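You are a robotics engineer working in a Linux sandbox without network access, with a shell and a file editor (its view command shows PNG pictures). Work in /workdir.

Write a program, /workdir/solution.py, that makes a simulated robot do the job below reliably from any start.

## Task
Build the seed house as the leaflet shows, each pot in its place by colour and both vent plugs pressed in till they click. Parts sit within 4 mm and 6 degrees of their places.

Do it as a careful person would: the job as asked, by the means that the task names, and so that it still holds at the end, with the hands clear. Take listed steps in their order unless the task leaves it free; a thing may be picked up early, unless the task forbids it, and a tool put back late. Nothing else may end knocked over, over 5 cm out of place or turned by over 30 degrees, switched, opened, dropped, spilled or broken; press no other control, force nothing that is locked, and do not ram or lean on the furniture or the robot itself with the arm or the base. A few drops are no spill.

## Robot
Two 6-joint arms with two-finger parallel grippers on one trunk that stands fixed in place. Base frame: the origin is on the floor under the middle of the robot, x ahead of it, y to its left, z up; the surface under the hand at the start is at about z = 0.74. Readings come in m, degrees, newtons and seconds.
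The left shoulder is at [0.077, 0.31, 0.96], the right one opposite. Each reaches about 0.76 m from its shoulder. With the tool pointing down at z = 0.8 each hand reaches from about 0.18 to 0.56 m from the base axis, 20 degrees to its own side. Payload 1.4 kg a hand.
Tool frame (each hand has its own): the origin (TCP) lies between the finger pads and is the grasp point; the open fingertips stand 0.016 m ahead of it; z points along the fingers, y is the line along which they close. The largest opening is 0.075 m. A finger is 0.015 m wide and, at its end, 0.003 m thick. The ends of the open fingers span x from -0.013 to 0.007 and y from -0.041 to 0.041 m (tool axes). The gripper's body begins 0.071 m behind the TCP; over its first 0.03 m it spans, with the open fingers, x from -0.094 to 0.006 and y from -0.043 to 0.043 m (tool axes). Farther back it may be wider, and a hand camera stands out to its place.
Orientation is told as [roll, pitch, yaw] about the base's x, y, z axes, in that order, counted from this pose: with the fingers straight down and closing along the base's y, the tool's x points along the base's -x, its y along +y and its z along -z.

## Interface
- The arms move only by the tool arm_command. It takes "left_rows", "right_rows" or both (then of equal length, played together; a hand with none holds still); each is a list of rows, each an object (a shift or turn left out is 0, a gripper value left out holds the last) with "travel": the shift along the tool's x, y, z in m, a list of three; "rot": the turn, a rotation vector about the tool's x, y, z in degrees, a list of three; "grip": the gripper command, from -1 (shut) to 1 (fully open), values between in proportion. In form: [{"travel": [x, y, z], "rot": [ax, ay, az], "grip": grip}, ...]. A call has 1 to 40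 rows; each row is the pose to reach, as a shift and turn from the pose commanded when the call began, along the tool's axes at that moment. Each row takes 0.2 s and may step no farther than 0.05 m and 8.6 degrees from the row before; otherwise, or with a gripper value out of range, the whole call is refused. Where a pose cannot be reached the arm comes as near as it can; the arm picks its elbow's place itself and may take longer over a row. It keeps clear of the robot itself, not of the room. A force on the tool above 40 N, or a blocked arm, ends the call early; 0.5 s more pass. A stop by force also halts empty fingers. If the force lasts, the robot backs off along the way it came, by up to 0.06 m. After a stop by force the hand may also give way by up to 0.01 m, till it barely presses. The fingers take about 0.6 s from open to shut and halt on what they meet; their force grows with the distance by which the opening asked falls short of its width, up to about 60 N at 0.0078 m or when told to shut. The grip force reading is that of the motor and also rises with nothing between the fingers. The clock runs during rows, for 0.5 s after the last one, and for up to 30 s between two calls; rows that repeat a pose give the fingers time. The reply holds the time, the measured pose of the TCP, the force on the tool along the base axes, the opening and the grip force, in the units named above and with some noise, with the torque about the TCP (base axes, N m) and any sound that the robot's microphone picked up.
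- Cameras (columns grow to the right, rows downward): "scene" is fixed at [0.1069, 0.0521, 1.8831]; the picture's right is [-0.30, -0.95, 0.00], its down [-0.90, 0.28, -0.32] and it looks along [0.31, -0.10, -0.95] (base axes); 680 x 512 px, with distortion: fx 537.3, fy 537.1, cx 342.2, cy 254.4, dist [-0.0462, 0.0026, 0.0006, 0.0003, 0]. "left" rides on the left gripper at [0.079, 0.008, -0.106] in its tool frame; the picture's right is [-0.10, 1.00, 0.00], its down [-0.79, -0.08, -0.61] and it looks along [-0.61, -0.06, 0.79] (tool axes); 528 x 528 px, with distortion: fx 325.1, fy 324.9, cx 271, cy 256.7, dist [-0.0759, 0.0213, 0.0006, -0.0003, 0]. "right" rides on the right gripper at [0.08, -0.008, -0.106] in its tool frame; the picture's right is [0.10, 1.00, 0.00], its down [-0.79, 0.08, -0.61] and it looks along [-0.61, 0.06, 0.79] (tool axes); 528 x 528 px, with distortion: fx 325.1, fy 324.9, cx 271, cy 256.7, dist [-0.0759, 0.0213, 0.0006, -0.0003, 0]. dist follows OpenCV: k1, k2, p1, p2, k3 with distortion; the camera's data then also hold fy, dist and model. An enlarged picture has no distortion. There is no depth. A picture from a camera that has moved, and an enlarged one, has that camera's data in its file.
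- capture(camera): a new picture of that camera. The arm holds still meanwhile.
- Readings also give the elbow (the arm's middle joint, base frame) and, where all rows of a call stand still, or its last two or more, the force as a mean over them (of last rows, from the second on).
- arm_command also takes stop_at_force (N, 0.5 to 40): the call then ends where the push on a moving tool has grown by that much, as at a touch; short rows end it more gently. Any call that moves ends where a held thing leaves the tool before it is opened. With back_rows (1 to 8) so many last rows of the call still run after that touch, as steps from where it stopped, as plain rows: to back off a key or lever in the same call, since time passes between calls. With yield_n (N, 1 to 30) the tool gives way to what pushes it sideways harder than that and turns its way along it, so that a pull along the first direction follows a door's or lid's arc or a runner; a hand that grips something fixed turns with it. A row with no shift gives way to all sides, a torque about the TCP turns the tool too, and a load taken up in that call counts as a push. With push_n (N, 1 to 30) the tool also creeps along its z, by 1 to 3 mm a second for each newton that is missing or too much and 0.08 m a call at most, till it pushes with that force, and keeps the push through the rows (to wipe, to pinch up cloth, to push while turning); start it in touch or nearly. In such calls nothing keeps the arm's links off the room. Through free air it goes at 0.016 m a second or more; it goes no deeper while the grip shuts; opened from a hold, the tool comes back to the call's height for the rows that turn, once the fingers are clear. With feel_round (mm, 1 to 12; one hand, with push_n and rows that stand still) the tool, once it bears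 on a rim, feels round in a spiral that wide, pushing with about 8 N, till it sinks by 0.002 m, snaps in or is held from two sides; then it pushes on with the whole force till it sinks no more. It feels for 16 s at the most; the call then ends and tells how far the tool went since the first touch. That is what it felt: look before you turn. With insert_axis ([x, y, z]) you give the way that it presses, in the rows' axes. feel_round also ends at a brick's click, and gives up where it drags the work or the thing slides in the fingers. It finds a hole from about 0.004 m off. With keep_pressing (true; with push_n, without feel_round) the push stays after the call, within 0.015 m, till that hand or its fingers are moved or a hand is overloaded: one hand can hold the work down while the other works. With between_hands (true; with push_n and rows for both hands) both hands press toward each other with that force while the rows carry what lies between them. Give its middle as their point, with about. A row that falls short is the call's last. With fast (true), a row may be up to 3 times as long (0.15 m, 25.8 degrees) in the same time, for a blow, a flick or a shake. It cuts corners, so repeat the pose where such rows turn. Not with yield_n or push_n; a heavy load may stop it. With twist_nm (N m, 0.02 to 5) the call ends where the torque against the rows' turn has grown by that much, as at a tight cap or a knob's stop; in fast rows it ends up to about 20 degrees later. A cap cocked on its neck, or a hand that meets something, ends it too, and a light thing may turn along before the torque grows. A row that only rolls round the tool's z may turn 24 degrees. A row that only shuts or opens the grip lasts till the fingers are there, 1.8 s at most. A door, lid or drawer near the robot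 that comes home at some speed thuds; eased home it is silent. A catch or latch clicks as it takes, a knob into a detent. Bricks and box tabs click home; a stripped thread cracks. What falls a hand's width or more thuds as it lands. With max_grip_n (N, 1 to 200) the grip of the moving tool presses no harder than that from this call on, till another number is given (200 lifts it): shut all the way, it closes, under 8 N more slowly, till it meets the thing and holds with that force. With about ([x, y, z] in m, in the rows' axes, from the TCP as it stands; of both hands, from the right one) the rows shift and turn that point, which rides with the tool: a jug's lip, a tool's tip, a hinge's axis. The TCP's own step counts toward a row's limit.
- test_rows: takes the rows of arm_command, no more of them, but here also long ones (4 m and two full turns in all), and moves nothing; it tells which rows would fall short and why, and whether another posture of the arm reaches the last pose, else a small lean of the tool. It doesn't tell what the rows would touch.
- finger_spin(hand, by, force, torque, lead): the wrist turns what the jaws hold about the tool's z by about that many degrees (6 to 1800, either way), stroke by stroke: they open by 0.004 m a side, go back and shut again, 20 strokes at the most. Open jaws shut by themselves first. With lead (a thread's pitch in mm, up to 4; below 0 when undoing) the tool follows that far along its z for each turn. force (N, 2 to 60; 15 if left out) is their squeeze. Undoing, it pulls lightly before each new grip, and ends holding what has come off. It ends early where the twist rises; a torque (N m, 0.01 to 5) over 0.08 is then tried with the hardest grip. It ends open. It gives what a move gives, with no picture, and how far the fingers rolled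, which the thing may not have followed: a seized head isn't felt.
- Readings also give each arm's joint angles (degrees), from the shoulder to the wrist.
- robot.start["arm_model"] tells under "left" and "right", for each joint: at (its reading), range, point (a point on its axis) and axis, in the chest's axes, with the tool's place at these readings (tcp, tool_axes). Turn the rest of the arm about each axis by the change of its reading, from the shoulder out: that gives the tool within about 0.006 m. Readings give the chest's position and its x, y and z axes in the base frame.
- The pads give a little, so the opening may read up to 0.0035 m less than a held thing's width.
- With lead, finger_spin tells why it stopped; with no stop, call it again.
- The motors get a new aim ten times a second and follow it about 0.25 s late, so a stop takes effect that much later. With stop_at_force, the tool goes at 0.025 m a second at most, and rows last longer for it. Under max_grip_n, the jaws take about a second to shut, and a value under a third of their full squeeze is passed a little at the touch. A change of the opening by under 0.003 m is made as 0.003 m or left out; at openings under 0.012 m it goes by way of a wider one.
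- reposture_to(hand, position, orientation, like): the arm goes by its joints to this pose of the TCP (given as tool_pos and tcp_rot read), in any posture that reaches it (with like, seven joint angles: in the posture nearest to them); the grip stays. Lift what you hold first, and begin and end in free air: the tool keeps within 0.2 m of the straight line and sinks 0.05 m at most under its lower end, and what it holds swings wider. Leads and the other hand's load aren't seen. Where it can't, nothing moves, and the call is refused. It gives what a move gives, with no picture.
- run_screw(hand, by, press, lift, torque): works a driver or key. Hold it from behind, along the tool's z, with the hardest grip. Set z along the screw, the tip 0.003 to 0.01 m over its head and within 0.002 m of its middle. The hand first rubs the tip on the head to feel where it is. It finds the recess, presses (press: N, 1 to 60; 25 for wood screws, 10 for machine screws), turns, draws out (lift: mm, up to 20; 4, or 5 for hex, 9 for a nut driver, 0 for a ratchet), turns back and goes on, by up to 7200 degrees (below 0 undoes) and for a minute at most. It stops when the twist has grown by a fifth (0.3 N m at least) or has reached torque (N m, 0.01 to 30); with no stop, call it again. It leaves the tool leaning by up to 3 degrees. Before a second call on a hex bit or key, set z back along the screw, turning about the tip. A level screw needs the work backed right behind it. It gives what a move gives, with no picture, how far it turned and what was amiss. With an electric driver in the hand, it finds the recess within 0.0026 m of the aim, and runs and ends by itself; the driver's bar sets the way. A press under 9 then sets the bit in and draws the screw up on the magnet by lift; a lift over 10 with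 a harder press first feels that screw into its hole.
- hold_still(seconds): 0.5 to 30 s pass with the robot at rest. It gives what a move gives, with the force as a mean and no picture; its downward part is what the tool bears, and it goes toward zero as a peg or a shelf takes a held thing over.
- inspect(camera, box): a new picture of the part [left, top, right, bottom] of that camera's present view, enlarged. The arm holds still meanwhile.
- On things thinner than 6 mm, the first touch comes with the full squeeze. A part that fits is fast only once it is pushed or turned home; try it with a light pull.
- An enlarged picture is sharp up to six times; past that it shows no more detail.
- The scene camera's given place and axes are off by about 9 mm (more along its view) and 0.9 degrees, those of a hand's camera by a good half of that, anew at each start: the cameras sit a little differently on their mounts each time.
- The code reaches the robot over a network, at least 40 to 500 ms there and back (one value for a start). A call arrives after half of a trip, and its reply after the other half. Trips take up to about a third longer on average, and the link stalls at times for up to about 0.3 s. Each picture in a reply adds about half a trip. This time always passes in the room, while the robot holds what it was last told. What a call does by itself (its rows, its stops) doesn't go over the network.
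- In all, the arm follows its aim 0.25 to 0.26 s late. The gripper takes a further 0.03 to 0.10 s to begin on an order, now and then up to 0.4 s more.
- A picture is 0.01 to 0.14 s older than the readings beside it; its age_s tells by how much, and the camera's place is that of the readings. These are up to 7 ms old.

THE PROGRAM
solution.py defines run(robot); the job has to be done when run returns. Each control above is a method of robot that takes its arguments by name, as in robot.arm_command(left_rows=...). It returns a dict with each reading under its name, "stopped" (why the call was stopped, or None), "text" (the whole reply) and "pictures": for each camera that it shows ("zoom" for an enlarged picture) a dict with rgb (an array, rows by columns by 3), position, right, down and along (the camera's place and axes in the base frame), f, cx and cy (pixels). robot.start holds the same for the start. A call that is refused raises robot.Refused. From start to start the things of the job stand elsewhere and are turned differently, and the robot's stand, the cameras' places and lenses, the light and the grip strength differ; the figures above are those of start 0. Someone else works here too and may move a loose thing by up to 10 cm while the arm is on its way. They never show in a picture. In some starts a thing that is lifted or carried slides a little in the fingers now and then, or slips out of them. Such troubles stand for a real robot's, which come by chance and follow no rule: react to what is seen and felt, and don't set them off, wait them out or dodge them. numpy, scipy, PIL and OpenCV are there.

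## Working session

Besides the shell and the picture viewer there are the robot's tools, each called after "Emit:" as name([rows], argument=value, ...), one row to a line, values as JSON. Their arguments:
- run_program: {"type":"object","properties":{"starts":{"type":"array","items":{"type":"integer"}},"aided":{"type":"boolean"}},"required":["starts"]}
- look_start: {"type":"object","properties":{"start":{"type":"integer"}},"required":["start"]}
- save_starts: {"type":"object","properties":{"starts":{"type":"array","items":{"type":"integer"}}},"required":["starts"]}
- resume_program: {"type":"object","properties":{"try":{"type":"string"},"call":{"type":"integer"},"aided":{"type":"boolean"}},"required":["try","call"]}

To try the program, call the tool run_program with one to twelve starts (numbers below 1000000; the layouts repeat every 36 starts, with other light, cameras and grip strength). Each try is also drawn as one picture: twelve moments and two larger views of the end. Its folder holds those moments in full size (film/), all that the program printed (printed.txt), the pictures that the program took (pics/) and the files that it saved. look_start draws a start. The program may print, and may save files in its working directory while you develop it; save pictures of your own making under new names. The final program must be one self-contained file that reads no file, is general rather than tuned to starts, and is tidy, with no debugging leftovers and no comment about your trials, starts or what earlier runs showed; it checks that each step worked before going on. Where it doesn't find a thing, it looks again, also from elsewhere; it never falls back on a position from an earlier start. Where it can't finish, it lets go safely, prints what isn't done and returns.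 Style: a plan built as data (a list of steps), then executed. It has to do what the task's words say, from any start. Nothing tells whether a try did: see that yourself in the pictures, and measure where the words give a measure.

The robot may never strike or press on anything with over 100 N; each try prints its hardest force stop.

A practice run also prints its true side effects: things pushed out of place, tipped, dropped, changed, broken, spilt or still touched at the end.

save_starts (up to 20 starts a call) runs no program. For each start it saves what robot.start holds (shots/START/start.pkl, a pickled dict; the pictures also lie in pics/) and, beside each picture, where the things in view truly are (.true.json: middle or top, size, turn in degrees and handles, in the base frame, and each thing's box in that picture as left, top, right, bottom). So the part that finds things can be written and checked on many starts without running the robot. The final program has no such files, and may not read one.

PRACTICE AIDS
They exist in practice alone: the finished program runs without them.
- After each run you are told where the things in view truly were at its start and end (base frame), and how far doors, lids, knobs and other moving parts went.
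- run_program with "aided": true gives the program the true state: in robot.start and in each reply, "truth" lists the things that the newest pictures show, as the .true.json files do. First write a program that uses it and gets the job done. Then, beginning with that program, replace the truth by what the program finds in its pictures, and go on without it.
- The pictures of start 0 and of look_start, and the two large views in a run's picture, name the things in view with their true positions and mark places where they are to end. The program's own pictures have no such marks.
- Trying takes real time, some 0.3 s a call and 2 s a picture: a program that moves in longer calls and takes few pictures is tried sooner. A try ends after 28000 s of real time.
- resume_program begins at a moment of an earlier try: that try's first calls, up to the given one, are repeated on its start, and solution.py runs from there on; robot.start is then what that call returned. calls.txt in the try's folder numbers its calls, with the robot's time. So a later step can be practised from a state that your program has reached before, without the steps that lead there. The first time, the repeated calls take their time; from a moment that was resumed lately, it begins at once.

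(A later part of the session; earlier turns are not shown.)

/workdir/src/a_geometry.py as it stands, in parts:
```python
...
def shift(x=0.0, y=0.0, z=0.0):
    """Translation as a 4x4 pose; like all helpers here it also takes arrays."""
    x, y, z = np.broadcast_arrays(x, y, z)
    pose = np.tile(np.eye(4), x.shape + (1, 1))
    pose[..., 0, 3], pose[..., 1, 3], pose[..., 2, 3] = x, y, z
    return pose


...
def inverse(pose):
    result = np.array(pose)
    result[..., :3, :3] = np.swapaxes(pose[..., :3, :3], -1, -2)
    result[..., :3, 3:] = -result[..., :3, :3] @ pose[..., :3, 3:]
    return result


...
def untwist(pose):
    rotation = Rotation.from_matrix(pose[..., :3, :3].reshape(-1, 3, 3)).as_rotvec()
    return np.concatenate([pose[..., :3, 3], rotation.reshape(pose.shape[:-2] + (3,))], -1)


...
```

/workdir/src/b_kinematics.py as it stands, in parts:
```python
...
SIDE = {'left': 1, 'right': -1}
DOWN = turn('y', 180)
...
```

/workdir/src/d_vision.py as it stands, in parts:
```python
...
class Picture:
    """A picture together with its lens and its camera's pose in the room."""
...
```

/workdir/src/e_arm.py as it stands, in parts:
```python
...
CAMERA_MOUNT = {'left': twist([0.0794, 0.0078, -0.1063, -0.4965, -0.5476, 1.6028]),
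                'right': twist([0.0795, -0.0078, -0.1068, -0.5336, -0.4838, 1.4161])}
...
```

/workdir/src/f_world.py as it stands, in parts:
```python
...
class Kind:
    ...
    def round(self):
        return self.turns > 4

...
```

```bash
cd /workdir && cat src/h_skills.py dev/harness.py dev/x6.py dev/mk.sh
```

```text
# ---------------------------------------------------------------- taking and placing

BACK_OFF = 0.045
ON_TABLE = spread(0.003, 0.0007, 0.3, 1.5)
IN_FINGERS = spread(0.0015, 0.002, 1.5, 1.5)


def raised(pose, height):
    return shift(z=height) @ pose


def backed(tool, distance=BACK_OFF):
    return tool @ shift(z=-distance)


def grip_options(world, arm, thing, grips, lift):
    """Joint angles for coming to the thing, closing on it and lifting it, for each grip."""
    tools = thing.pose @ grips
    return backward(arm.side, np.stack([backed(tools), tools, raised(tools, lift)], -3))


def comfort(arm, joints):
    """Score of a sequence of joint angles: room to the limits counts, up to a point."""
    reads = arm.readings_for(joints)
    return np.minimum(joint_room(reads).min(-1), 16)


def choose_grip(world, arm, thing, seats, lift, entry):
    """The best grip and seat for one arm: (score, grip, seat), or None."""
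    kind, grips = thing.kind, thing.kind.grips
    taking = grip_options(world, arm, thing, grips, lift)
    tools = seats[None] @ grips[:, None]
    placing = backward(arm.side, np.stack([raised(tools, entry + 0.015), tools, backed(tools)], -3))
    room = np.minimum(comfort(arm, taking)[:, None], comfort(arm, placing))
    lean = tilt(grips @ DOWN)
    score = (room - (0.1 * lean + 60 * norm(grips[:, :2, 3]))[:, None]
             - 0.012 * np.abs(taking[:, None, 1, 5]) - 0.012 * np.abs(placing[:, :, 1, 5]))
    order = [index for index in np.argsort(-score, None) if room.flat[index] > 3]
    best, taking_room = None, {}
    for index in order[:250]:
        grip, seat = np.unravel_index(index, score.shape)
        if best and score[grip, seat] < best[0]:
            break
        if grip not in taking_room:
            path = np.linspace(*taking[grip, :2], 4)
            taking_room[grip] = world.clearance(arm, path, kind.opening, but=[thing], partner=False).min()
        if taking_room[grip] < 0.002:
            continue
        path = np.linspace(*placing[grip, seat, 1:], 4)
        gap = min(taking_room[grip], world.clearance(arm, path, kind.opening, but=[thing], partner=False).min())
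        value = score[grip, seat] - 1000 * max(0.01 - gap, 0)
        if gap > 0.002 and (best is None or value > best[0]):
            best = (value, grips[grip], seats[seat])
    return best


def see_load(world, arm, pictures):
    """Measures how the load lies in the fingers."""
    thing = arm.load
    fit = fit_pose(pictures, thing.kind.shape, arm.tool @ arm.in_hand, IN_FINGERS * np.outer(*[[1, 1, 1, 1, 1, not thing.kind.round]] * 2), world.blinds([thing]))
    dbg('load', arm, pictures, thing, fit, arm.tool @ arm.in_hand)
    if fit.agreement > 0.35:
        thing.pose, arm.in_hand = fit.pose, inverse(arm.tool) @ fit.pose
    return fit


def see(world, arm, thing, pictures, doubt=ON_TABLE):
    fit = world.measure(thing, pictures, doubt)
    dbg('see', arm, pictures, thing, fit, thing.pose)
    if fit.agreement > 0.35:
        thing.pose = fit.pose
    return fit


def take(world, arm, thing, grip, lift):
    kind = thing.kind
    world.travel(arm, backward(arm.side, backed(thing.pose @ grip)), kind.opening)
    see(world, arm, thing, world.look(arm))
    tool = thing.pose @ grip
    arm.follow([arm.line(arm.tool, backed(tool, 0.03)), arm.line(backed(tool, 0.03), tool)], 0.05)
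    see(world, arm, thing, world.look(arm), spread(0.001, 0.0007, 0.3, 0.5))
    say('grip error', mm(inverse(thing.pose @ grip) @ arm.tool))
    arm.set_fingers(0)
    say('width', arm.opening, arm.reply[f'{arm.side}_grip_force'])
    arm.load, arm.in_hand = thing, inverse(arm.tool) @ thing.pose
    arm.follow([arm.line(arm.tool, raised(arm.tool, lift))], 0.06, rest=2)
    see_load(world, arm, world.look(arm))
    say('in hand', mm(grip @ arm.in_hand))


def line_up(arm, mouth, play, height):
    """Trims single joints till turning the shoulder alone would take the load into the mouth."""
    extra = np.zeros(6)
    for count in range(25):
        off = inverse(mouth) @ forward(arm.side, arm.joints + 0.01 * np.eye(7, 6)) @ arm.in_hand
        misses = np.c_[off[:, :2, 3] / play[:2], heading(off) / play[2], off[:, 2, 3]]
        misses = np.vstack([100 * (misses[:6] - misses[6]), misses[6]])
        step, low = np.zeros(6), height - misses[6, 3]
        step[1] = low / misses[1, 3] * (low > 0.002)
        misses = (misses - np.outer(misses[:, 3] / misses[1, 3], misses[1]))[:, :3]
        left = misses[6]
        if norm(left) < 1 + count / 25 and not step.any():
            say('lined up', count, misses[6] * play * [1000, 1000, 1], round(1000 * (height - low), 1))
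            return True
        for _ in range(2):
            if norm(left) > 0.7:
                steps = -(misses[:6] @ left) / (norm(misses[:6]) ** 2 + 0.5)
                joint = 2 + np.argmin(norm(left + steps[:, None] * misses[:6])[2:])
                step[joint], left = step[joint] + steps[joint], left + steps[joint] * misses[joint]
        before = arm.read
        arm.send([before + step + np.sign(step) * (0.8 * FRICTION_LAG + extra)] * 2)
        extra += 0.6 * np.clip(np.sign(step) * (before + step - arm.read), -0.3, 0.3)
    say('not lined up')
    return False


def shoulder_turn(arm, joints, height):
    """How far the shoulder alone has to turn to bring the load to this height."""
    levels = (forward(arm.side, joints + np.outer([0, 1], np.eye(6)[1])) @ arm.in_hand)[:, 2, 3]
    return (height - levels[0]) / (levels[1] - levels[0])


def hover(arm, mouth, height):
    """Joint angles from which the shoulder alone lowers the load into the mouth."""
    joints = backward(arm.side, mouth @ inverse(arm.in_hand))
    return joints + np.eye(6)[1] * shoulder_turn(arm, joints, mouth[2, 3] + height)


def dip(arm, height):
    """Lowers the load by the shoulder, while friction holds the other joints."""
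    angles = shoulder_turn(arm, arm.joints, height) * np.array([0, 0.25, 0.5, 0.75, 1, 1])
    arm.send(arm.read + np.outer(angles + FRICTION_LAG[1], np.eye(6)[1]))


def let_go(world, arm):
    thing = arm.load
    thing.pose = arm.tool @ arm.in_hand
    arm.set_fingers(thing.kind.opening)
    arm.load = None
    arm.follow([arm.line(arm.tool, backed(arm.tool))], 0.06, rest=2)


import pickle,time,json,sys,os
np.set_printoptions(precision=2,suppress=True,linewidth=170)
LOG=[]
def truth(robot,name): return [t for t in robot.start['truth'] if t['name']==name]
def tpose(t): return standing(*t['centre'][:2],t['yaw'],t['centre'][2]-t['size'][2]/2)
def keep(arm,pic,tag,**k):
    pic.maps={};LOG.append(dict(tag=tag,side=arm.side,pic=pic,tool=arm.tool,read=arm.read,aim=arm.aim,opening=arm.opening,**k))
def dump():
    pickle.dump([{k:(vars(v) if k=='pic' else v) for k,v in e.items()} for e in LOG],open('log.pkl','wb'))
def part_doubt(pic,pose,own):
    A=adjoint(inverse(pose)@pic.pose);return own+A@pic.doubt@A.T
def goto(arm,T,**k): return arm.follow([np.linspace(arm.joints,backward(arm.side,T),21)],**k)
def views(arm,target,rng,n=20000,dist=(.2,.4),zmin=.94,px=(270,150),tol=60):
    q=rng.uniform([-70,-30,25,-20,-40,-100],[70,70,150,80,40,100],(n*12,6));T=forward(arm.side,q);C=T@arm.mount
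    c=apply(inverse(C),target);uv=c[:,:2]/c[:,2:]*325+[271,257]
    ok=(c[:,2]>0)&(norm(c)>dist[0])&(norm(c)<dist[1])&(norm(uv-px)<tol)&(T[:,2,3]>zmin)&(C[:,2,3]>zmin+.02)&(T[:,2,2]<-.6)&(C[:,0,3]>.2)&(T[:,0,3]>.22)&(T[:,0,3]<.56)&(T[:,2,3]<1.08)
    return q[ok]
def calib(A,arm,B,rng,n=8):
    S=base_shape();Q=views(arm,B[:3,3],rng);Q=Q[forward(arm.side,Q)[:,1,3]*SIDE[arm.side]>-.15][:60]
    for i in range(n):
        M=[arm.camera_motion(q,0) for q in Q];g=[np.trace(np.diag([1e6]*3+[3e4]*3)@m@arm.error_doubt@m.T)/(1+abs(q-arm.joints).max()/150) for m,q in zip(M,Q)]
        k=int(np.argmax(g)) if i<5 else rng.integers(len(Q));q=Q[k];Q=np.delete(Q,k,0)
        arm.follow([np.linspace(arm.joints,q,21)],rest=2);p=arm.look()
        f=fit_pose([p],S,B,part_doubt(p,B,spread(.006,.001,.1,1)))
        e=untwist(inverse(B)@f.pose)*np.r_[[1000]*3,[57.3]*3]
        if f.agreement>.6: arm.sight(p,f,0);B=calibrate(A.values())[0]
        print(arm.side,round(f.agreement,2),f.points,e,(arm.joints-q));keep(arm,p,'cal',fit=f.pose,B=B)
    print(arm.errors[:9],arm.errors[9:12]*1000,np.degrees(arm.errors[12:]),np.sqrt(np.diag(arm.error_doubt))[:6])
    return B
def park(arm): goto(arm,shift(.25,.47*SIDE[arm.side],.97)@turn('z',35*SIDE[arm.side])@turn('y',-12)@DOWN)
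def zoom_on(arm,pic,P,half):
    u,v=np.clip(pic.project(np.array(P)),half,527-half);return arm.look([u-half,v-half,u+half,v+half])
def mm(T): return (untwist(T)*np.r_[[1000]*3,[57.3]*3]).round(1)
def say(*a): print(*a)
VERBOSE=False
def log_only(*a): print(*a,file=open('fits.txt','a'))
def dbg(tag,arm,pictures,thing,fit,guess):
    (say if fit.agreement<.6 or VERBOSE else log_only)('  ',tag,str(thing),round(fit.agreement,2),fit.points,mm(inverse(guess)@fit.pose),'#%d'%len(LOG))
    for p in pictures:
        q=Picture.__new__(Picture);q.__dict__.update(vars(p));q.maps={}
        LOG.append(dict(tag=tag,side=arm.side if arm else '',pic=q,kind=thing.kind.name,edges=thing.kind.shape.edges if thing.kind.name=='house' else None,solids=thing.kind.shape.solids if thing.kind.name=='house' else None,guess=guess,fit=fit.pose,agreement=fit.agreement))
KINDS={'seed house base':BASE,'corner post':POST,'long pane':LONG_PANE,'short pane':SHORT_PANE,'seedling pot':POT,'seed house roof':ROOF,'vent plug':PLUG}
def aided_world(robot,plugs=()):
    W=World(robot);rng=np.random.default_rng(0)
    for t in robot.start['truth']:
        if t['name'] in KINDS: W.things.append(Thing(KINDS[t['name']],tpose(t)))
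    for p in plugs: W.things.append(Thing(PLUG,standing(*p)))
    B=W.all(BASE)[0];B0=B.pose
    for h,a in W.arms.items(): print('fingers',a.find_fingers(Picture(robot.start['pictures'][h])));a.reset_aim();park(a)
    for h in('right','left'): B.pose=calib(W.arms,W.arms[h],B.pose,rng,6);park(W.arms[h])
    print(mm(inverse(B0)@B.pose))
    for t in W.things[1:]:
        if t is not B: t.pose=B.pose@inverse(B0)@t.pose
    return W
def save_state(W,name):
    st=dict(arms={h:{k:v for k,v in vars(a).items() if k not in('robot','load')} for h,a in W.arms.items()},load={h:W.things.index(a.load) if a.load else None for h,a in W.arms.items()},
        things=[(t.kind.name,t.kind.blocks[0].size,t.pose,t.colour,t.built_in) for t in W.things],calls=CALLS[0])
    pickle.dump(st,open(name+'.pkl','wb'));print('STATE',name,'call',CALLS[0])
def load_state(robot,path):
    st=pickle.load(open(path,'rb'));W=World(robot);K={k.name:k for k in KINDS.values()}
    W.things=[Thing(K.get(n) or fixture(n,sz),p,c,b) for n,sz,p,c,b in st['things']];CALLS[0]=st['calls']
    for h,a in W.arms.items():
        a.__dict__.update(st['arms'][h]);a.load=None if st['load'][h] is None else W.things[st['load'][h]]
    return W
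CALLS=[0]
class Counted:
    def __init__(s,r): s.r=r;s.start=r.start;s.Refused=r.Refused
    def __getattr__(s,k):
        f=getattr(s.r,k)
        def g(**kw): CALLS[0]+=1;return f(**kw)
        return g

FORCES=[]
_send=Arm.send
def send_logged(self,*a,**k):
    r=_send(self,*a,**k);h=self.side;FORCES.append((h,self.aim.copy(),self.read.copy(),self.reply[h+'_force'],self.reply[h+'_wrist_torque'],self.reply['stopped']))
    pickle.dump(FORCES,open('forces.pkl','wb'));return r
Arm.send=send_logged
def watch(W,arm,points,normal,worker_path):
    worker=W.other(arm);Q=np.vstack([W.viewpoints(arm,points,.2,.4,25,70) for _ in range(3)])
    eyes=(forward(arm.side,Q)@arm.mount)[:,:3,3];d=points.mean(0)-eyes
    sc=-norm(d)*10-abs(abs(unit(d)@normal)-.35)*8-np.abs(Q-arm.joints).max(1)/300
    mid,rad=arm_balls(worker.side,worker_path,worker.opening);mid=mid[:,rad>0].reshape(-1,3);rad=np.tile(rad[rad>0],len(worker_path))
    for i in np.argsort(-sc):
        m,r=arm_balls(arm.side,Q[i],arm.opening)
        if (norm(m[:,None]-mid)-r[:,None]-rad).min()<.05: continue
        rays=np.linspace(eyes[i],points,14).reshape(-1,3)
        if (norm(rays[:,None]-mid)-rad).min()<.005: continue
        if W.clearance(arm,Q[i],arm.opening)<.03: continue
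        print('watch',len(Q),eyes[i],Q[i]);return Q[i]
def pane_transfer(W,arm,thing,local,B):
    entry=.1027;other=W.other(arm)
    best=choose_grip(W,arm,thing,thing.kind.alike(B.pose@local),.045,entry)
    if best is None: print('no grip',thing,thing.pose[:3,3]);return False
    score,grip,seat=best
    print('==',arm.side,thing,'score',round(score,1),'lean',tilt(grip@DOWN).round(),grip[:3,3],'call',CALLS[0])
    kind=thing.kind
    W.travel(arm,backward(arm.side,backed(thing.pose@grip)),kind.opening)
    see(W,arm,thing,W.look(arm));tool=thing.pose@grip
    arm.follow([arm.line(arm.tool,backed(tool,.03)),arm.line(backed(tool,.03),tool)],.05)
    arm.set_fingers(0);arm.load,arm.in_hand=thing,inverse(arm.tool)@thing.pose
    arm.in_hand[1,3]=0
    arm.follow([arm.line(arm.tool,raised(arm.tool,.045))],.06,rest=2)
    W.travel(arm,backward(arm.side,raised(seat,entry+.015)@inverse(arm.in_hand)))
    L=kind.blocks[0].size[0]/2;corners=apply(seat,[(-L,0,entry),(L,0,entry)])
    W.travel(other,watch(W,other,corners,seat[:3,1],backward(arm.side,np.array([raised(seat,z)@inverse(arm.in_hand) for z in(0,.06,.12)]))))
    marks=[B]
    pair=[min(W.all(POST),key=lambda p:norm(p.pose[:2,3]-c[:2])) for c in corners]
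    def observe(doubt):
        ps=W.look(other,[c[None] for c in corners])
        ok=W.register(ps,marks,spread(.001,.0005,.1,.3))
        g=thing.pose;f=W.measure(thing,ps,doubt);dbg('held',arm,ps,thing,f,g)
        thing.pose=f.pose;arm.in_hand=inverse(arm.tool)@f.pose
        res=[]
        for p,x,z in zip(pair,(-L,L),ps[1:]):
            f=W.measure(p,[ps[0],z],spread(.0004,.0002,1.2,1),nominal[id(p)]);dbg('post',arm,[z],p,f,p.pose);p.pose=f.pose
            res.append((apply(thing.pose,[x,0,0])-apply(f.pose,[0,0,.125]))@seat[:3,:3]*1000)
        print('corners',*res);return np.array(res)
    doubt=spread(.004,.002,1.5,1.5);nominal={id(p):p.pose for p in pair};good=0
    def mouth_():
        t=[apply(inverse(seat)@p.pose,[0,0,.125]) for p in pair];d=t[1]-t[0]
        return seat@standing(*(t[0]+t[1])[:2]/2,np.degrees(np.arctan2(d[1],d[0])),entry-.001)
    for attempt in range(9):
        mouth=mouth_();arm.follow([np.linspace(arm.joints,hover(arm,mouth,.011),5)],.04)
        line_up(arm,mouth,np.array([.004,.002,1]),.008)
        observe(doubt);doubt=spread(.001,.001,.5,.5);mouth=mouth_()
        if not line_up(arm,mouth,np.array([.002,.0006,.35]),.007): continue
        q=arm.read.copy();dip(arm,mouth[2,3]-.006);print('dip',arm.read-q,mm(inverse(mouth)@arm.tool@arm.in_hand))
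        c=observe(doubt)
        if (abs(c[:,0])<8.8).all() and (abs(c[:,1])<1.5).all() and (c[:,2]<-3).all():
            good+=1;print('IN')
            if attempt>=2: break
        else: print('OUT')
    else: raise Trouble('no')
    arm.follow([arm.line(arm.tool,raised(seat,-.001)@inverse(arm.in_hand))],.04)
    say('seated',mm(inverse(seat)@arm.tool@arm.in_hand),arm.reply[f'{arm.side}_force'],(arm.aim-arm.read).round(1))
    let_go(W,arm);thing.pose=seat;park(other)
def run(robot):
    robot=Counted(robot)
    try:
        W=load_state(robot,'/workdir/runs/013_start0/s.pkl');L,R=W.arms['left'],W.arms['right'];B=W.all(BASE)[0]
        for p in W.all(POST): p.pose=min((B.pose@shift(*s,.0057) for s in SOCKETS),key=lambda T:norm(T[:3,3]-p.pose[:3,3]))
        q=backward('right',shift(.40,-.1,1.0)@turn('y',-10)@DOWN);W.travel(R,q)
        for sg in(1,-1):
            R.send([q-sg*3,q-sg*3,q-sg*1.5,q,q])
            for k in range(2):
                ps=W.look(R);f=W.measure(B,ps,spread(.002,.001,.1,.3));print('play',sg,k,R.lead,(R.aim-R.read).round(1),mm(inverse(B.pose)@f.pose));R.send([R.read]*2)
        lp,sp=W.all(LONG_PANE),W.all(SHORT_PANE)
        W.things.append(Thing(fixture('rack',(.11,.17,.03)),standing(.433,-.24,-5)))
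        pane_transfer(W,R,lp[0],standing(0,-.075,0,.028),B)
        pane_transfer(W,R,lp[1],standing(0,.075,0,.028),B)
        pane_transfer(W,R,sp[0],standing(-.105,0,90,.028),B)
        #pane_transfer(W,R,sp[1],standing(.105,0,90,.028),B)
        park(R);save_state(W,'s')
    finally: dump()
#!/bin/bash
cd /workdir; cat src/[a-y]_*.py dev/harness.py "$@" > solution.py; python3 -c "import ast;ast.parse(open('solution.py').read())"
```

View /workdir/start0/pics/000_scene.png

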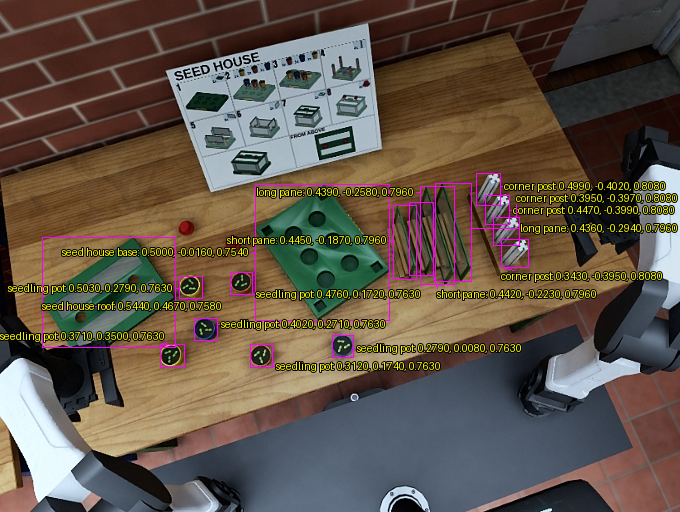

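```bash
cd /workdir && cat runs/021_start0/printed.txt | cut -c1-200 | head -150; ls runs/021_start0 shots/0 shots/0/pics; cat dev/t18.py; cat dev/layouts.py dev/t20.py
```

```text
play 1 0 1.0 [0.2 1.1 0.2 0.7 0.5 0.4] [-0.5 -0.2 -0.7 -0.1  0.1 -0.1]
play 1 1 1.0 [ 0.1 -0.1  0.1 -0.2  0.1  0. ] [ 0.3 -1.1 -0.1 -0.   0.1 -0.1]
play -1 0 -1.0 [-0.5 -1.3 -0.  -1.  -0.2 -0.5] [-0.  -0.7  0.1 -0.1 -0.   0.1]
play -1 1 -1.0 [-0.1  0.1 -0.   0.1 -0.1  0. ] [-1.2  0.1 -0.  -0.   0.   0.1]
== right long pane score 14.1 lean 15.0 [0.   0.   0.09] call 179
watch 701 [0.48 0.07 1.04] [ -13.82   43.19   82.33   54.97  -57.9  -109.39]
lined up 0 [-1.97 -0.35 -0.06] 8.0
corners [4.08 3.19 4.57] [-8.62  3.62  7.71]
lined up 2 [-1.52 -0.11 -0.12] 7.6
dip [ 0.06  2.31  0.24 -0.07  0.04  0.03] [-4.5 -1.  -9.5 -0.9  0.9 -0.1]
corners [ 6.76  0.69 -8.17] [-10.75  -0.68 -12.12]
OUT
lined up 0 [-1.53  0.18  0.33] 7.4
corners [ 3.93 -1.63  3.48] [-8.36  0.05  7.58]
lined up 3 [-2.15 -0.09  0.05] 5.9
dip [0.11 1.93 0.13 0.07 0.05 0.02] [-5.2 -0.6 -8.   0.   0.4  0.1]
corners [ 6.69  0.85 -7.78] [-10.4   -1.79  -9.59]
OUT
lined up 0 [ 0.46 -1.85 -0.3 ] 9.9
corners [ 4.6  -1.69  6.3 ] [-7.61 -0.09  8.84]
lined up 5 [-0.21 -0.39  0.16] 8.6
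dip [-0.08  2.33  0.42 -0.19  0.09 -0.1 ] [-3.  -2.1 -9.5 -0.4  1.1  0.2]
corners [ 6.43  0.62 -7.87] [ -8.95  -0.03 -12.29]
OUT
lined up 0 [-0.27  0.17  0.16] 7.1
corners [ 5.86 -2.58  3.52] [-6.57 -0.97  6.94]
lined up 4 [-0.02  0.54  0.21] 6.2
dip [ 0.01  2.14  0.33 -0.22  0.02 -0.06] [ -2.5  -0.7 -10.1   0.1   0.7   0.3]
corners [ 6.36  0.51 -9.33] [ -7.77   0.24 -12.46]
IN
seated [-1.3 -0.2  1.6 -0.   0.3 -0.2] [1.8, 1.7, 5.2] [ 0.2  1.   1.1 -1.4 -0.6  0.2]
== right long pane score 12.3 lean 30.0 [0.   0.   0.09] call 236
watch 1118 [0.38 0.21 1.15] [  5.84  21.33  84.19  76.71 -43.79 -65.05]
lined up 2 [ 1.05 -0.72 -0.15] 6.1
corners [4.26 1.81 3.46] [-8.27  1.85  4.25]
lined up 2 [-1.3   0.18  0.13] 6.0
dip [-0.05  1.35  0.42 -0.12 -0.02  0.11] [-2.7 -1.9 -7.6 -0.7  0.6 -0. ]
corners [ 5.56 -0.21 -6.72] [-10.57  -1.25  -8.19]
OUT
lined up 0 [-0.36  1.75  0.12] 6.6
corners [ 6.9  -0.25  3.62] [-5.18  0.86  4.68]
lined up 11 [-0.9   0.31  0.24] 6.0
dip [ 0.    1.32  0.45 -0.13  0.    0.07] [-2.7 -1.5 -7.5 -0.2  0.5  0.2]
corners [10.57 -2.72 -7.11] [-6.7   0.46 -8.34]
OUT
lined up 1 [ 2.12 -0.88 -0.19] 8.7
corners [4.54 1.31 4.16] [-7.31 -1.87  6.79]
lined up 3 [-1.26  0.16  0.05] 11.4
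dip [ 0.04  1.49 -0.21  0.29  0.07  0.08] [-2.4  0.  -0.5  0.3  0.3  0. ]
corners [3.04 0.68 0.26] [-8.77  1.39 -1.24]
OUT
lined up 1 [-0.36 -0.05  0.03] 8.3
corners [5.46 1.81 6.39] [-6.4   1.86  7.95]
lined up 1 [-1.33  0.31 -0.03] 8.0
dip [-0.    2.01 -0.32  0.52  0.02  0.03] [-3.6 -1.9 -7.8 -1.3  1.  -0. ]
corners [ 5.49  0.41 -6.24] [-10.7   -1.87  -9.84]
OUT
lined up 2 [-0.92  1.14  0.17] 6.1
corners [ 6.68 -2.48  2.85] [-5.18 -0.56  4.02]
lined up 4 [-0.3  -0.36 -0.03] 6.3
dip [ 0.01  1.29  0.4  -0.01  0.11  0.01] [-2.7 -2.1 -6.9  0.1  0.7  0. ]
corners [ 5.55  0.33 -5.83] [-7.7   0.06 -7.99]
IN
seated [-1.  -0.7  1.3 -0.1  0.1 -0.1] [1.6, 1.6, 4.3] [ 0.2  1.1  0.9 -1.2 -0.4 -0.6]
== right short pane score 12.1 lean 10.0 [0.02 0.   0.09] call 314
Traceback (most recent call last):
  File "solution.py", line 1302, in run
    pane_transfer(W,R,sp[0],standing(-.105,0,90,.028),B)
    ~~~~~~~~~~~~~^^^^^^^^^^^^^^^^^^^^^^^^^^^^^^^^^^^^^^^
  File "solution.py", line 1256, in pane_transfer
    W.travel(other,watch(W,other,corners,seat[:3,1],backward(arm.side,np.array([raised(seat,z)@inverse(arm.in_hand) for z in(0,.06,.12)]))))
    ~~~~~~~~^^^^^^^^^^^^^^^^^^^^^^^^^^^^^^^^^^^^^^^^^^^^^^^^^^^^^^^^^^^^^^^^^^^^^^^^^^^^^^^^^^^^^^^^^^^^^^^^^^^^^^^^^^^^^^^^^^^^^^^^^^^^^^^^
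  File "solution.py", line 945, in travel
    legs = self.route(arm, goal, max(opening or 0, arm.opening))
  File "solution.py", line 907, in route
    ends = self.clearance(arm, np.array([start, goal]), opening, carried)
                               ~~~~~~~~^^^^^^^^^^^^^^^
ValueError: setting an array element with a sequence. The requested array has an inhomogeneous shape after 1 dimensions. The detected shape was (2,) + inhomogeneous part.
runs/021_start0:
calls.txt
film
film.png
fits.txt
forces.pkl
log.pkl
pics
printed.txt
solution.py

shots/0:
pics
start.pkl

shots/0/pics:
000_left.json
000_left.png
000_left.true.json
000_right.json
000_right.png
000_right.true.json
000_scene.json
000_scene.png
000_scene.true.json
exec(open('/workdir/dev/lib.py').read())
L=loadlog(sys.argv[1]);idx=[int(i) for i in sys.argv[2:]]
K={k.name:k for k in (BASE,POT,POST,LONG_PANE,SHORT_PANE,ROOF,PLUG)}
ims=[]
for i in idx:
    e=L[i];p=e['pic']
    if e.get('edges') is not None: K['house']=Kind('house',Shape(e['edges'],e['solids']),[])
    it=[(K[e['kind']].shape,e['guess'],(255,0,0)),(K[e['kind']].shape,e['fit'],(255,255,0))] if e.get('kind') in K else []
    im=draw(p,it,s=2 if p.rgb.shape[0]<600 else 1);cv2.putText(im,f"{i} {e['tag']} {e.get('agreement',0):.2f}",(10,30),0,1,(255,0,255),2);ims.append(im)
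save(ims,'a',3 if len(ims)>4 else 2,(640,640) if len(ims)>2 else (800,800))
exec(open('/workdir/dev/lib.py').read())
def layout(s):
    d=pickle.load(open(f'/workdir/shots/{s}/start.pkl','rb'));T={}
    for c in ['scene','left','right']:
        for t in json.load(open(f'/workdir/shots/{s}/pics/000_{c}.true.json'))['things']: T[(t['name'],tuple(t['centre']))]=t
    es=[]
    for c in ['scene','left','right']:
        p=Picture(d['pictures'][c])
        X,Y=np.meshgrid(np.arange(0.05,.45,.004),np.arange(-.4,.5,.01),indexing='ij')
        uv=p.project(np.stack([X,Y,X*0+.74],-1).reshape(-1,3)).reshape(X.shape+(2,)).astype('f')
        im=cv2.remap(p.rgb,uv[...,0],uv[...,1],cv2.INTER_LINEAR);hsv=cv2.cvtColor(im,cv2.COLOR_RGB2HSV)
        w=((hsv[...,0]>=12)&(hsv[...,0]<25)&(hsv[...,1]>70)&(hsv[...,2]>50)).mean(1)
        es.append(X[np.argmax(w>.5*w.max()),0] if w.max()>.15 else np.nan)
    return list(T.values()),es
if __name__=='__main__':
    ims=[];A={}
    for s in range(36):
        T,es=layout(s);A[s]=(T,es);im=np.full((200,320,3),255,np.uint8);px=lambda p:(int(170-p[1]*260),int(200-p[0]*260))
        e=np.nanmin(es);cv2.line(im,px((e,1)),px((e,-1)),(150,100,0),1)
        for sy in(-1,1): cv2.circle(im,px((.06,.3*sy)),int(.46*260),(200,200,255),1)
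        for t in T:
            P=apply(standing(*t['centre'][:2],t['yaw']),rectangle(*t['size'][:2]))
            col={'seedling pot':(255,120,0),'corner post':(90,90,90),'vent plug':(255,0,0),'seed house roof':(0,180,180)}.get(t['name'],(0,130,0))
            cv2.polylines(im,[np.array([px(p) for p in P])],True,col,1,cv2.LINE_AA)
        cv2.putText(im,str(s),(4,16),0,.6,(0,0,0),2);cv2.rectangle(im,(0,0),(319,199),(0,0,0));ims.append(im)
    pickle.dump(A,open('/workdir/dev/layouts.pkl','wb'))
    save(ims,'a',6)
exec(open('/workdir/dev/lib.py').read())
A=pickle.load(open('dev/layouts.pkl','rb'))
def tpose(t): return standing(*t['centre'][:2],t['yaw'],t['centre'][2]-t['size'][2]/2)
def room(side,kind,poses,lift):
    G=kind.grips;T=poses[:,None]@G
    return np.minimum(joint_room(backward(side,T)),joint_room(backward(side,shift(z=lift)@T))).astype('f2')
def fold(kind,r):   # best over equivalent grips
    n=kind.turns;G=kind.grips
    key=[min(tuple(np.round(g[:3].ravel(),3)+0) for g in kind.alike(np.eye(4))@g0) for g0 in G];u={k:i for i,k in enumerate(dict.fromkeys(key))};ix=np.array([u[k] for k in key])
    return np.stack([r[:,ix==i].max(1) for i in range(len(u))],1)
X,Y,Wy=[a.ravel() for a in np.meshgrid(np.arange(.22,.50,.02),np.arange(-.2,.25,.02),np.arange(0,180,10))]
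C=standing(X,Y,Wy);t0=time.time()
seats={'long':(LONG_PANE,[standing(0,y,0,.028) for y in(-.075,.075)],.118),'short':(SHORT_PANE,[standing(x,0,90,.028) for x in(-.105,.105)],.118),
 'post':(POST,[standing(*s,0,.0057) for s in SOCKETS],.037),'roof':(ROOF,[standing(0,0,0,.126)],.025)}
P={n:{h:[fold(k,room(h,k,C@s,l)) for s in ss] for h in SIDE} for n,(k,ss,l) in seats.items()}
print(time.time()-t0,len(X),[len(k.grips) for k,_,_ in seats.values()])
for s,(T,es) in A.items():
    g=lambda n:[t for t in T if t['name']==n];xe={12:.13,21:.1}.get(s,np.nanmin(es))
    panes=g('long pane')+g('short pane');rc=np.mean([t['centre'] for t in panes],0)[:2];ry=panes[0]['yaw']
    obs=[apply(tpose(t),np.c_[np.linspace(-.5,.5,12)*t['size'][0],np.zeros((12,2))]) for t in panes]
    obs.append(apply(standing(*rc,ry),np.c_[np.linspace(-.06,.06,9),np.full(9,.075),np.zeros(9)]))
    obs=np.vstack(obs);loc=apply(inverse(C),obs);clear=np.maximum(abs(loc[...,0])-.125,abs(loc[...,1])-.095).min(1)
    c,sn=abs(np.cos(np.radians(Wy))),abs(np.sin(np.radians(Wy)));ok=(clear>.02)&(X-.125*c-.095*sn>xe-.01)
    res={}
    for mode in('R','RL','relay'):
        m=np.full(len(X),99.)
        for n,src,lift in(('long','long pane',.045),('short','short pane',.045),('post','corner post',.04)):
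            k=seats[n][0];S=np.array([tpose(t) for t in g(src)]);take={h:fold(k,room(h,k,S,lift)) for h in SIDE}
            D=np.array([[np.max([np.minimum(take[h][i],P[n][h][j]).max(1) for h in(['right'] if mode=='R' else SIDE)],0) for j in range(len(S))] for i in range(len(S))])
            best=np.full(len(X),-99.)
            if mode=='relay': E=np.array([[np.max([np.minimum(P[n][h][i],P[n][h][j]).max(1) for h in SIDE],0) for j in range(len(S))] for i in range(len(S))])
            for perm in itertools.permutations(range(len(S))):
                v=np.array([D[i,j] for i,j in enumerate(perm)])
                if mode=='relay':
                    for i,j in enumerate(perm):
                        for via in perm[i+1:]: v[i]=np.maximum(v[i],np.minimum(D[i,via],E[via,j]))
                best=np.maximum(best,v.min(0))
            m=np.minimum(m,best)
        m=np.minimum(m,P['roof']['left'][0].max(1));m[~ok]=-99;i=np.argmax(m);res[mode]=f'{mode} {m[i]:5.1f} ({X[i]:.2f},{Y[i]:5.2f},{Wy[i]:3d}) n{(m>6).sum():3d}'
    print(f'{s:2d} e{xe:.2f}',rc.round(2),*res.values(),sep=' | ')
```

```bash
cd /workdir && cat dev/lib.py && cat > dev/t23.py <<'E'
exec(open('/workdir/dev/lib.py').read())
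import glob
R=[]
for f in sorted(glob.glob('runs/0[12]*/forces.pkl')):
    F=pickle.load(open(f,'rb'));last={}
    for h,aim,read,force,tq,st in F:
        if h in last and h=='right' and not st: R.append((aim-last[h],read-last[h],read))
        last[h]=read
A,M,Q=[np.array(x) for x in zip(*R)]
small=np.abs(A).max(1)<4
print(small.sum())
for j in range(6):
    z=small&(np.abs(A[:,j])<.02)
    print('J',j+1,'zero-aim n',z.sum(),'move mean %.3f sd %.3f'%(M[z,j].mean(),M[z,j].std()),np.percentile(M[z,j],[5,25,50,75,95]).round(2))
    for sg in(1,-1):
        z=(sg*M[:,j]>.3)&(sg*A[:,j]>.3);print('     dir',sg,z.sum(),'lag %.2f sd %.2f'%((A-M)[z,j].mean(),(A-M)[z,j].std()))
z=small&(np.abs(A[:,2])<.02)
for name,m in(('J2 up',A[:,1]<-.5),('J2 down',A[:,1]>.5),('J2 still',abs(A[:,1])<.02)):
    print(name,(z&m).sum(),M[z&m].mean(0),M[z&m].std(0))
E
python3 dev/t23.py
```

```text
import glob,pickle,time,json,sys,os
for _f in sorted(glob.glob('/workdir/src/[a-y]_*.py')): exec(compile(open(_f).read(),_f,'exec'))
np.set_printoptions(precision=3,suppress=True,linewidth=170)
def draw(pic,items,s=2,im=None):
    if im is None: im=cv2.resize(pic.rgb,None,fx=s,fy=s,interpolation=cv2.INTER_CUBIC)
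    for shape,pose,col in items:
        e=visible_edges(pic,shape,pose,())
        if len(e)==0: continue
        for u,v in pic.project(apply(pose,e[:,:3])): cv2.circle(im,(int(((u+.5)*s-.5)*16),int(((v+.5)*s-.5)*16)),14,col,-1,cv2.LINE_AA,4)
    return im
def save(ims,name='a',cols=3,size=None):
    if size: ims=[cv2.resize(i,size,interpolation=cv2.INTER_AREA) for i in ims]
    h=max(i.shape[0] for i in ims);w=max(i.shape[1] for i in ims)
    ims=[np.pad(i,((0,h-i.shape[0]),(0,w-i.shape[1]),(0,0))) for i in ims];cols=min(cols,len(ims))
    while len(ims)%cols: ims.append(ims[0]*0)
    cv2.imwrite(f'/workdir/pics/{name}.png',np.vstack([np.hstack(ims[i:i+cols]) for i in range(0,len(ims),cols)])[...,::-1])
def loadlog(path):
    L=pickle.load(open(path+'/log.pkl','rb'))
    for e in L:
        if 'pic' in e:
            p=Picture.__new__(Picture);p.__dict__.update(e['pic']);e['pic']=p
    return L
255
J 1 zero-aim n 53 move mean -0.002 sd 0.062 [-0.11 -0.04  0.    0.04  0.1 ]
     dir 1 49 lag 0.21 sd 0.11
     dir -1 58 lag 0.02 sd 0.49
J 2 zero-aim n 26 move mean 0.012 sd 0.064 [-0.11 -0.01  0.01  0.04  0.12]
     dir 1 101 lag 0.69 sd 0.52
     dir -1 75 lag -0.72 sd 0.78
J 3 zero-aim n 48 move mean 0.134 sd 0.376 [-0.28 -0.02  0.09  0.33  0.56]
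     dir 1 84 lag 0.26 sd 0.77
     dir -1 72 lag -0.20 sd 0.57
J 4 zero-aim n 29 move mean -0.023 sd 0.254 [-0.37 -0.13 -0.07  0.07  0.38]
     dir 1 79 lag 0.34 sd 1.12
     dir -1 91 lag -0.42 sd 0.57
J 5 zero-aim n 48 move mean -0.010 sd 0.099 [-0.1  -0.02  0.    0.03  0.1 ]
     dir 1 65 lag 0.27 sd 0.34
     dir -1 53 lag -0.26 sd 0.72
J 6 zero-aim n 44 move mean -0.005 sd 0.081 [-0.1  -0.02 -0.    0.03  0.09]
     dir 1 49 lag 0.45 sd 0.46
     dir -1 49 lag -0.21 sd 0.36
J2 up 13 [-0.001 -0.068 -0.092 -0.017 -0.072  0.087] [0.046 0.143 0.309 0.375 0.221 0.273]
J2 down 13 [-0.049  1.35   0.358 -0.039 -0.067  0.034] [0.216 0.775 0.513 0.349 0.287 0.09 ]
J2 still 21 [ 0.005  0.02   0.114 -0.212  0.068  0.05 ] [0.066 0.05  0.169 0.24  0.201 0.159]
```

```bash
cd /workdir && cat > dev/t24.py <<'E'
exec(open('/workdir/dev/lib.py').read())
def mm(T): return (untwist(T)*np.r_[[1000]*3,[57.3]*3]).round(2)
fs=sorted(glob.glob('runs/021_start0/pics/*_right.json'))[:6];print(fs)
F=pickle.load(open('runs/021_start0/forces.pkl','rb'))
for f in F[:8]: print(f[0],f[1].round(2),f[2].round(2),f[3])
ims=[cv2.imread(f.replace('.json','.png'),0).astype('f') for f in fs]
for a,b in zip(ims,ims[1:]): print(cv2.phaseCorrelate(a[:220],b[:220]))
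E
python3 dev/t24.py; head -30 runs/021_start0/calls.txt | cut -c1-150; ls runs/021_start0/pics | head -20
```

```text
['runs/021_start0/pics/213_right.json', 'runs/021_start0/pics/215_right.json', 'runs/021_start0/pics/218_right.json', 'runs/021_start0/pics/221_right.json', 'runs/021_start0/pics/224_right.json', 'runs/021_start0/pics/284_right.json']
right [30.31 29.62 61.37 77.78 -5.04 29.11] [30.05 28.79 62.13 77.18 -4.74 28.48] [-5.2, -3.9, -2.5]
right [29.43 29.37 61.92 79.98 -4.9  29.06] [29.2  28.17 61.99 79.23 -5.44 28.75] [-0.1, -0.3, 1.7]
right [29.23 28.3  61.77 79.3  -5.38 28.69] [29.1  28.34 61.9  79.42 -5.5  28.68] [-3.0, -2.3, -3.1]
right [29.16 28.43 61.71 79.47 -5.46 28.64] [29.03 28.37 61.8  79.49 -5.51 28.71] [-0.2, 0.0, 0.0]
right [29.43 29.37 61.92 79.98 -4.9  29.06] [29.85 30.52 62.19 80.88 -4.7  29.65] [1.4, 2.2, -2.3]
right [29.9  30.63 61.96 80.98 -4.69 29.6 ] [29.92 30.36 62.37 80.68 -4.59 29.7 ] [0.1, 0.5, 1.0]
right [29.96 30.57 62.   80.87 -4.58 29.6 ] [29.98 30.42 62.3  80.75 -4.68 29.77] [-2.4, -1.5, -2.4]
right [  1.25  15.98 107.98  36.98  -0.97   5.83] [  1.65  16.77 107.52  37.57  -1.58   6.32] [4.4, 1.0, -0.3]
((0.6621188770335493, 2.3283116279298213), 1.1641746424294304)
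((-5.063389802344091, 32.373200550697405), 0.4377047191980935)
((-0.4806880342651425, -0.7435587756062887), 0.8421443583798507)
((1.2455986942778736, -0.40800392926082907), 0.022777857902118698)
((0.5950722549277998, 1.057317970005485), 0.07583042951670203)
1 1.2 s reposture_to
2 3.9 s arm_command
3 5.3 s reposture_to
4 8.0 s arm_command
5 14.8 s arm_command
6 15.3 s capture
7 19.2 s arm_command
8 19.6 s capture
9 22.8 s arm_command
10 23.2 s capture
11 26.4 s arm_command
12 26.9 s capture
13 29.6 s arm_command
14 30.0 s capture
15 35.7 s arm_command
16 36.1 s capture
17 41.2 s arm_command
18 48.1 s arm_command
19 48.5 s capture
20 52.6 s arm_command
21 53.0 s capture
22 55.9 s arm_command
23 56.3 s capture
24 62.2 s arm_command
25 67.3 s arm_command
26 67.7 s capture
27 70.4 s arm_command
28 70.8 s capture
29 80.2 s arm_command
30 80.5 s capture
213_right.json
213_right.png
215_right.json
215_right.png
218_right.json
218_right.png
221_right.json
221_right.png
224_right.json
224_right.png
232_left.json
232_left.png
233_zoom.json
233_zoom.png
234_zoom.json
234_zoom.png
238_left.json
238_left.png
239_zoom.json
239_zoom.png
```

```bash
cd /workdir && cat > dev/t25.py <<'E'
exec(open('/workdir/dev/lib.py').read())
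for h in SIDE:
    M=[]
    for s in range(36):
        d=pickle.load(open(f'shots/{s}/start.pkl','rb'))
        tool=shift(*d[f'{h}_tool_pos']);tool[:3,:3]=Rotation.from_euler('xyz',d[f'{h}_tcp_rot'],True).as_matrix();tool=tool@DOWN
        M.append(untwist(inverse(CAMERA_MOUNT[h])@inverse(tool)@Picture(d['pictures'][h]).pose)*np.r_[[1000]*3,[57.3]*3])
    M=np.array(M);print(h,M.mean(0),M.std(0));print(M[:4])
d=pickle.load(open(f'shots/0/start.pkl','rb'));print({k:v for k,v in d['pictures']['right'].items() if k!='rgb'},d['right_tool_pos'],d['right_tcp_rot'])
E
python3 dev/t25.py
```

```text
left [-0.107 -0.17  -0.065 -0.013  0.039 -0.053] [0.357 0.32  0.258 0.054 0.049 0.051]
[[ 0.262  0.164  0.19   0.047  0.091 -0.137]
 [ 0.355 -0.43  -0.216  0.096 -0.019 -0.086]
 [-0.407 -0.101  0.002 -0.072  0.097 -0.078]
 [ 0.096 -0.315 -0.433 -0.014  0.027 -0.077]]
right [ 0.008 -0.129 -0.056 -0.009  0.021 -0.027] [0.191 0.746 0.212 0.048 0.058 0.05 ]
[[-0.062  0.168 -0.063  0.01   0.118 -0.023]
 [ 0.221  0.119  0.174  0.057  0.004 -0.046]
 [-0.179  0.002  0.118 -0.008  0.038 -0.109]
 [ 0.165 -0.01  -0.272  0.026 -0.038 -0.057]]
{'position': array([ 0.172, -0.486,  1.096]), 'right': array([-0.097,  0.995,  0.003]), 'down': array([0.786, 0.074, 0.614]), 'along': array([ 0.61 ,  0.062, -0.79 ]), 'f': 325.1, 'cx': 271.0, 'cy': 256.7, 'fy': 324.9, 'dist': array([-0.076,  0.021,  0.001, -0.   ,  0.   ]), 'model': 'radial', 'age_s': 0.032} [0.2518, -0.478, 0.9894] [0.1, -0.1, -0.1]
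```

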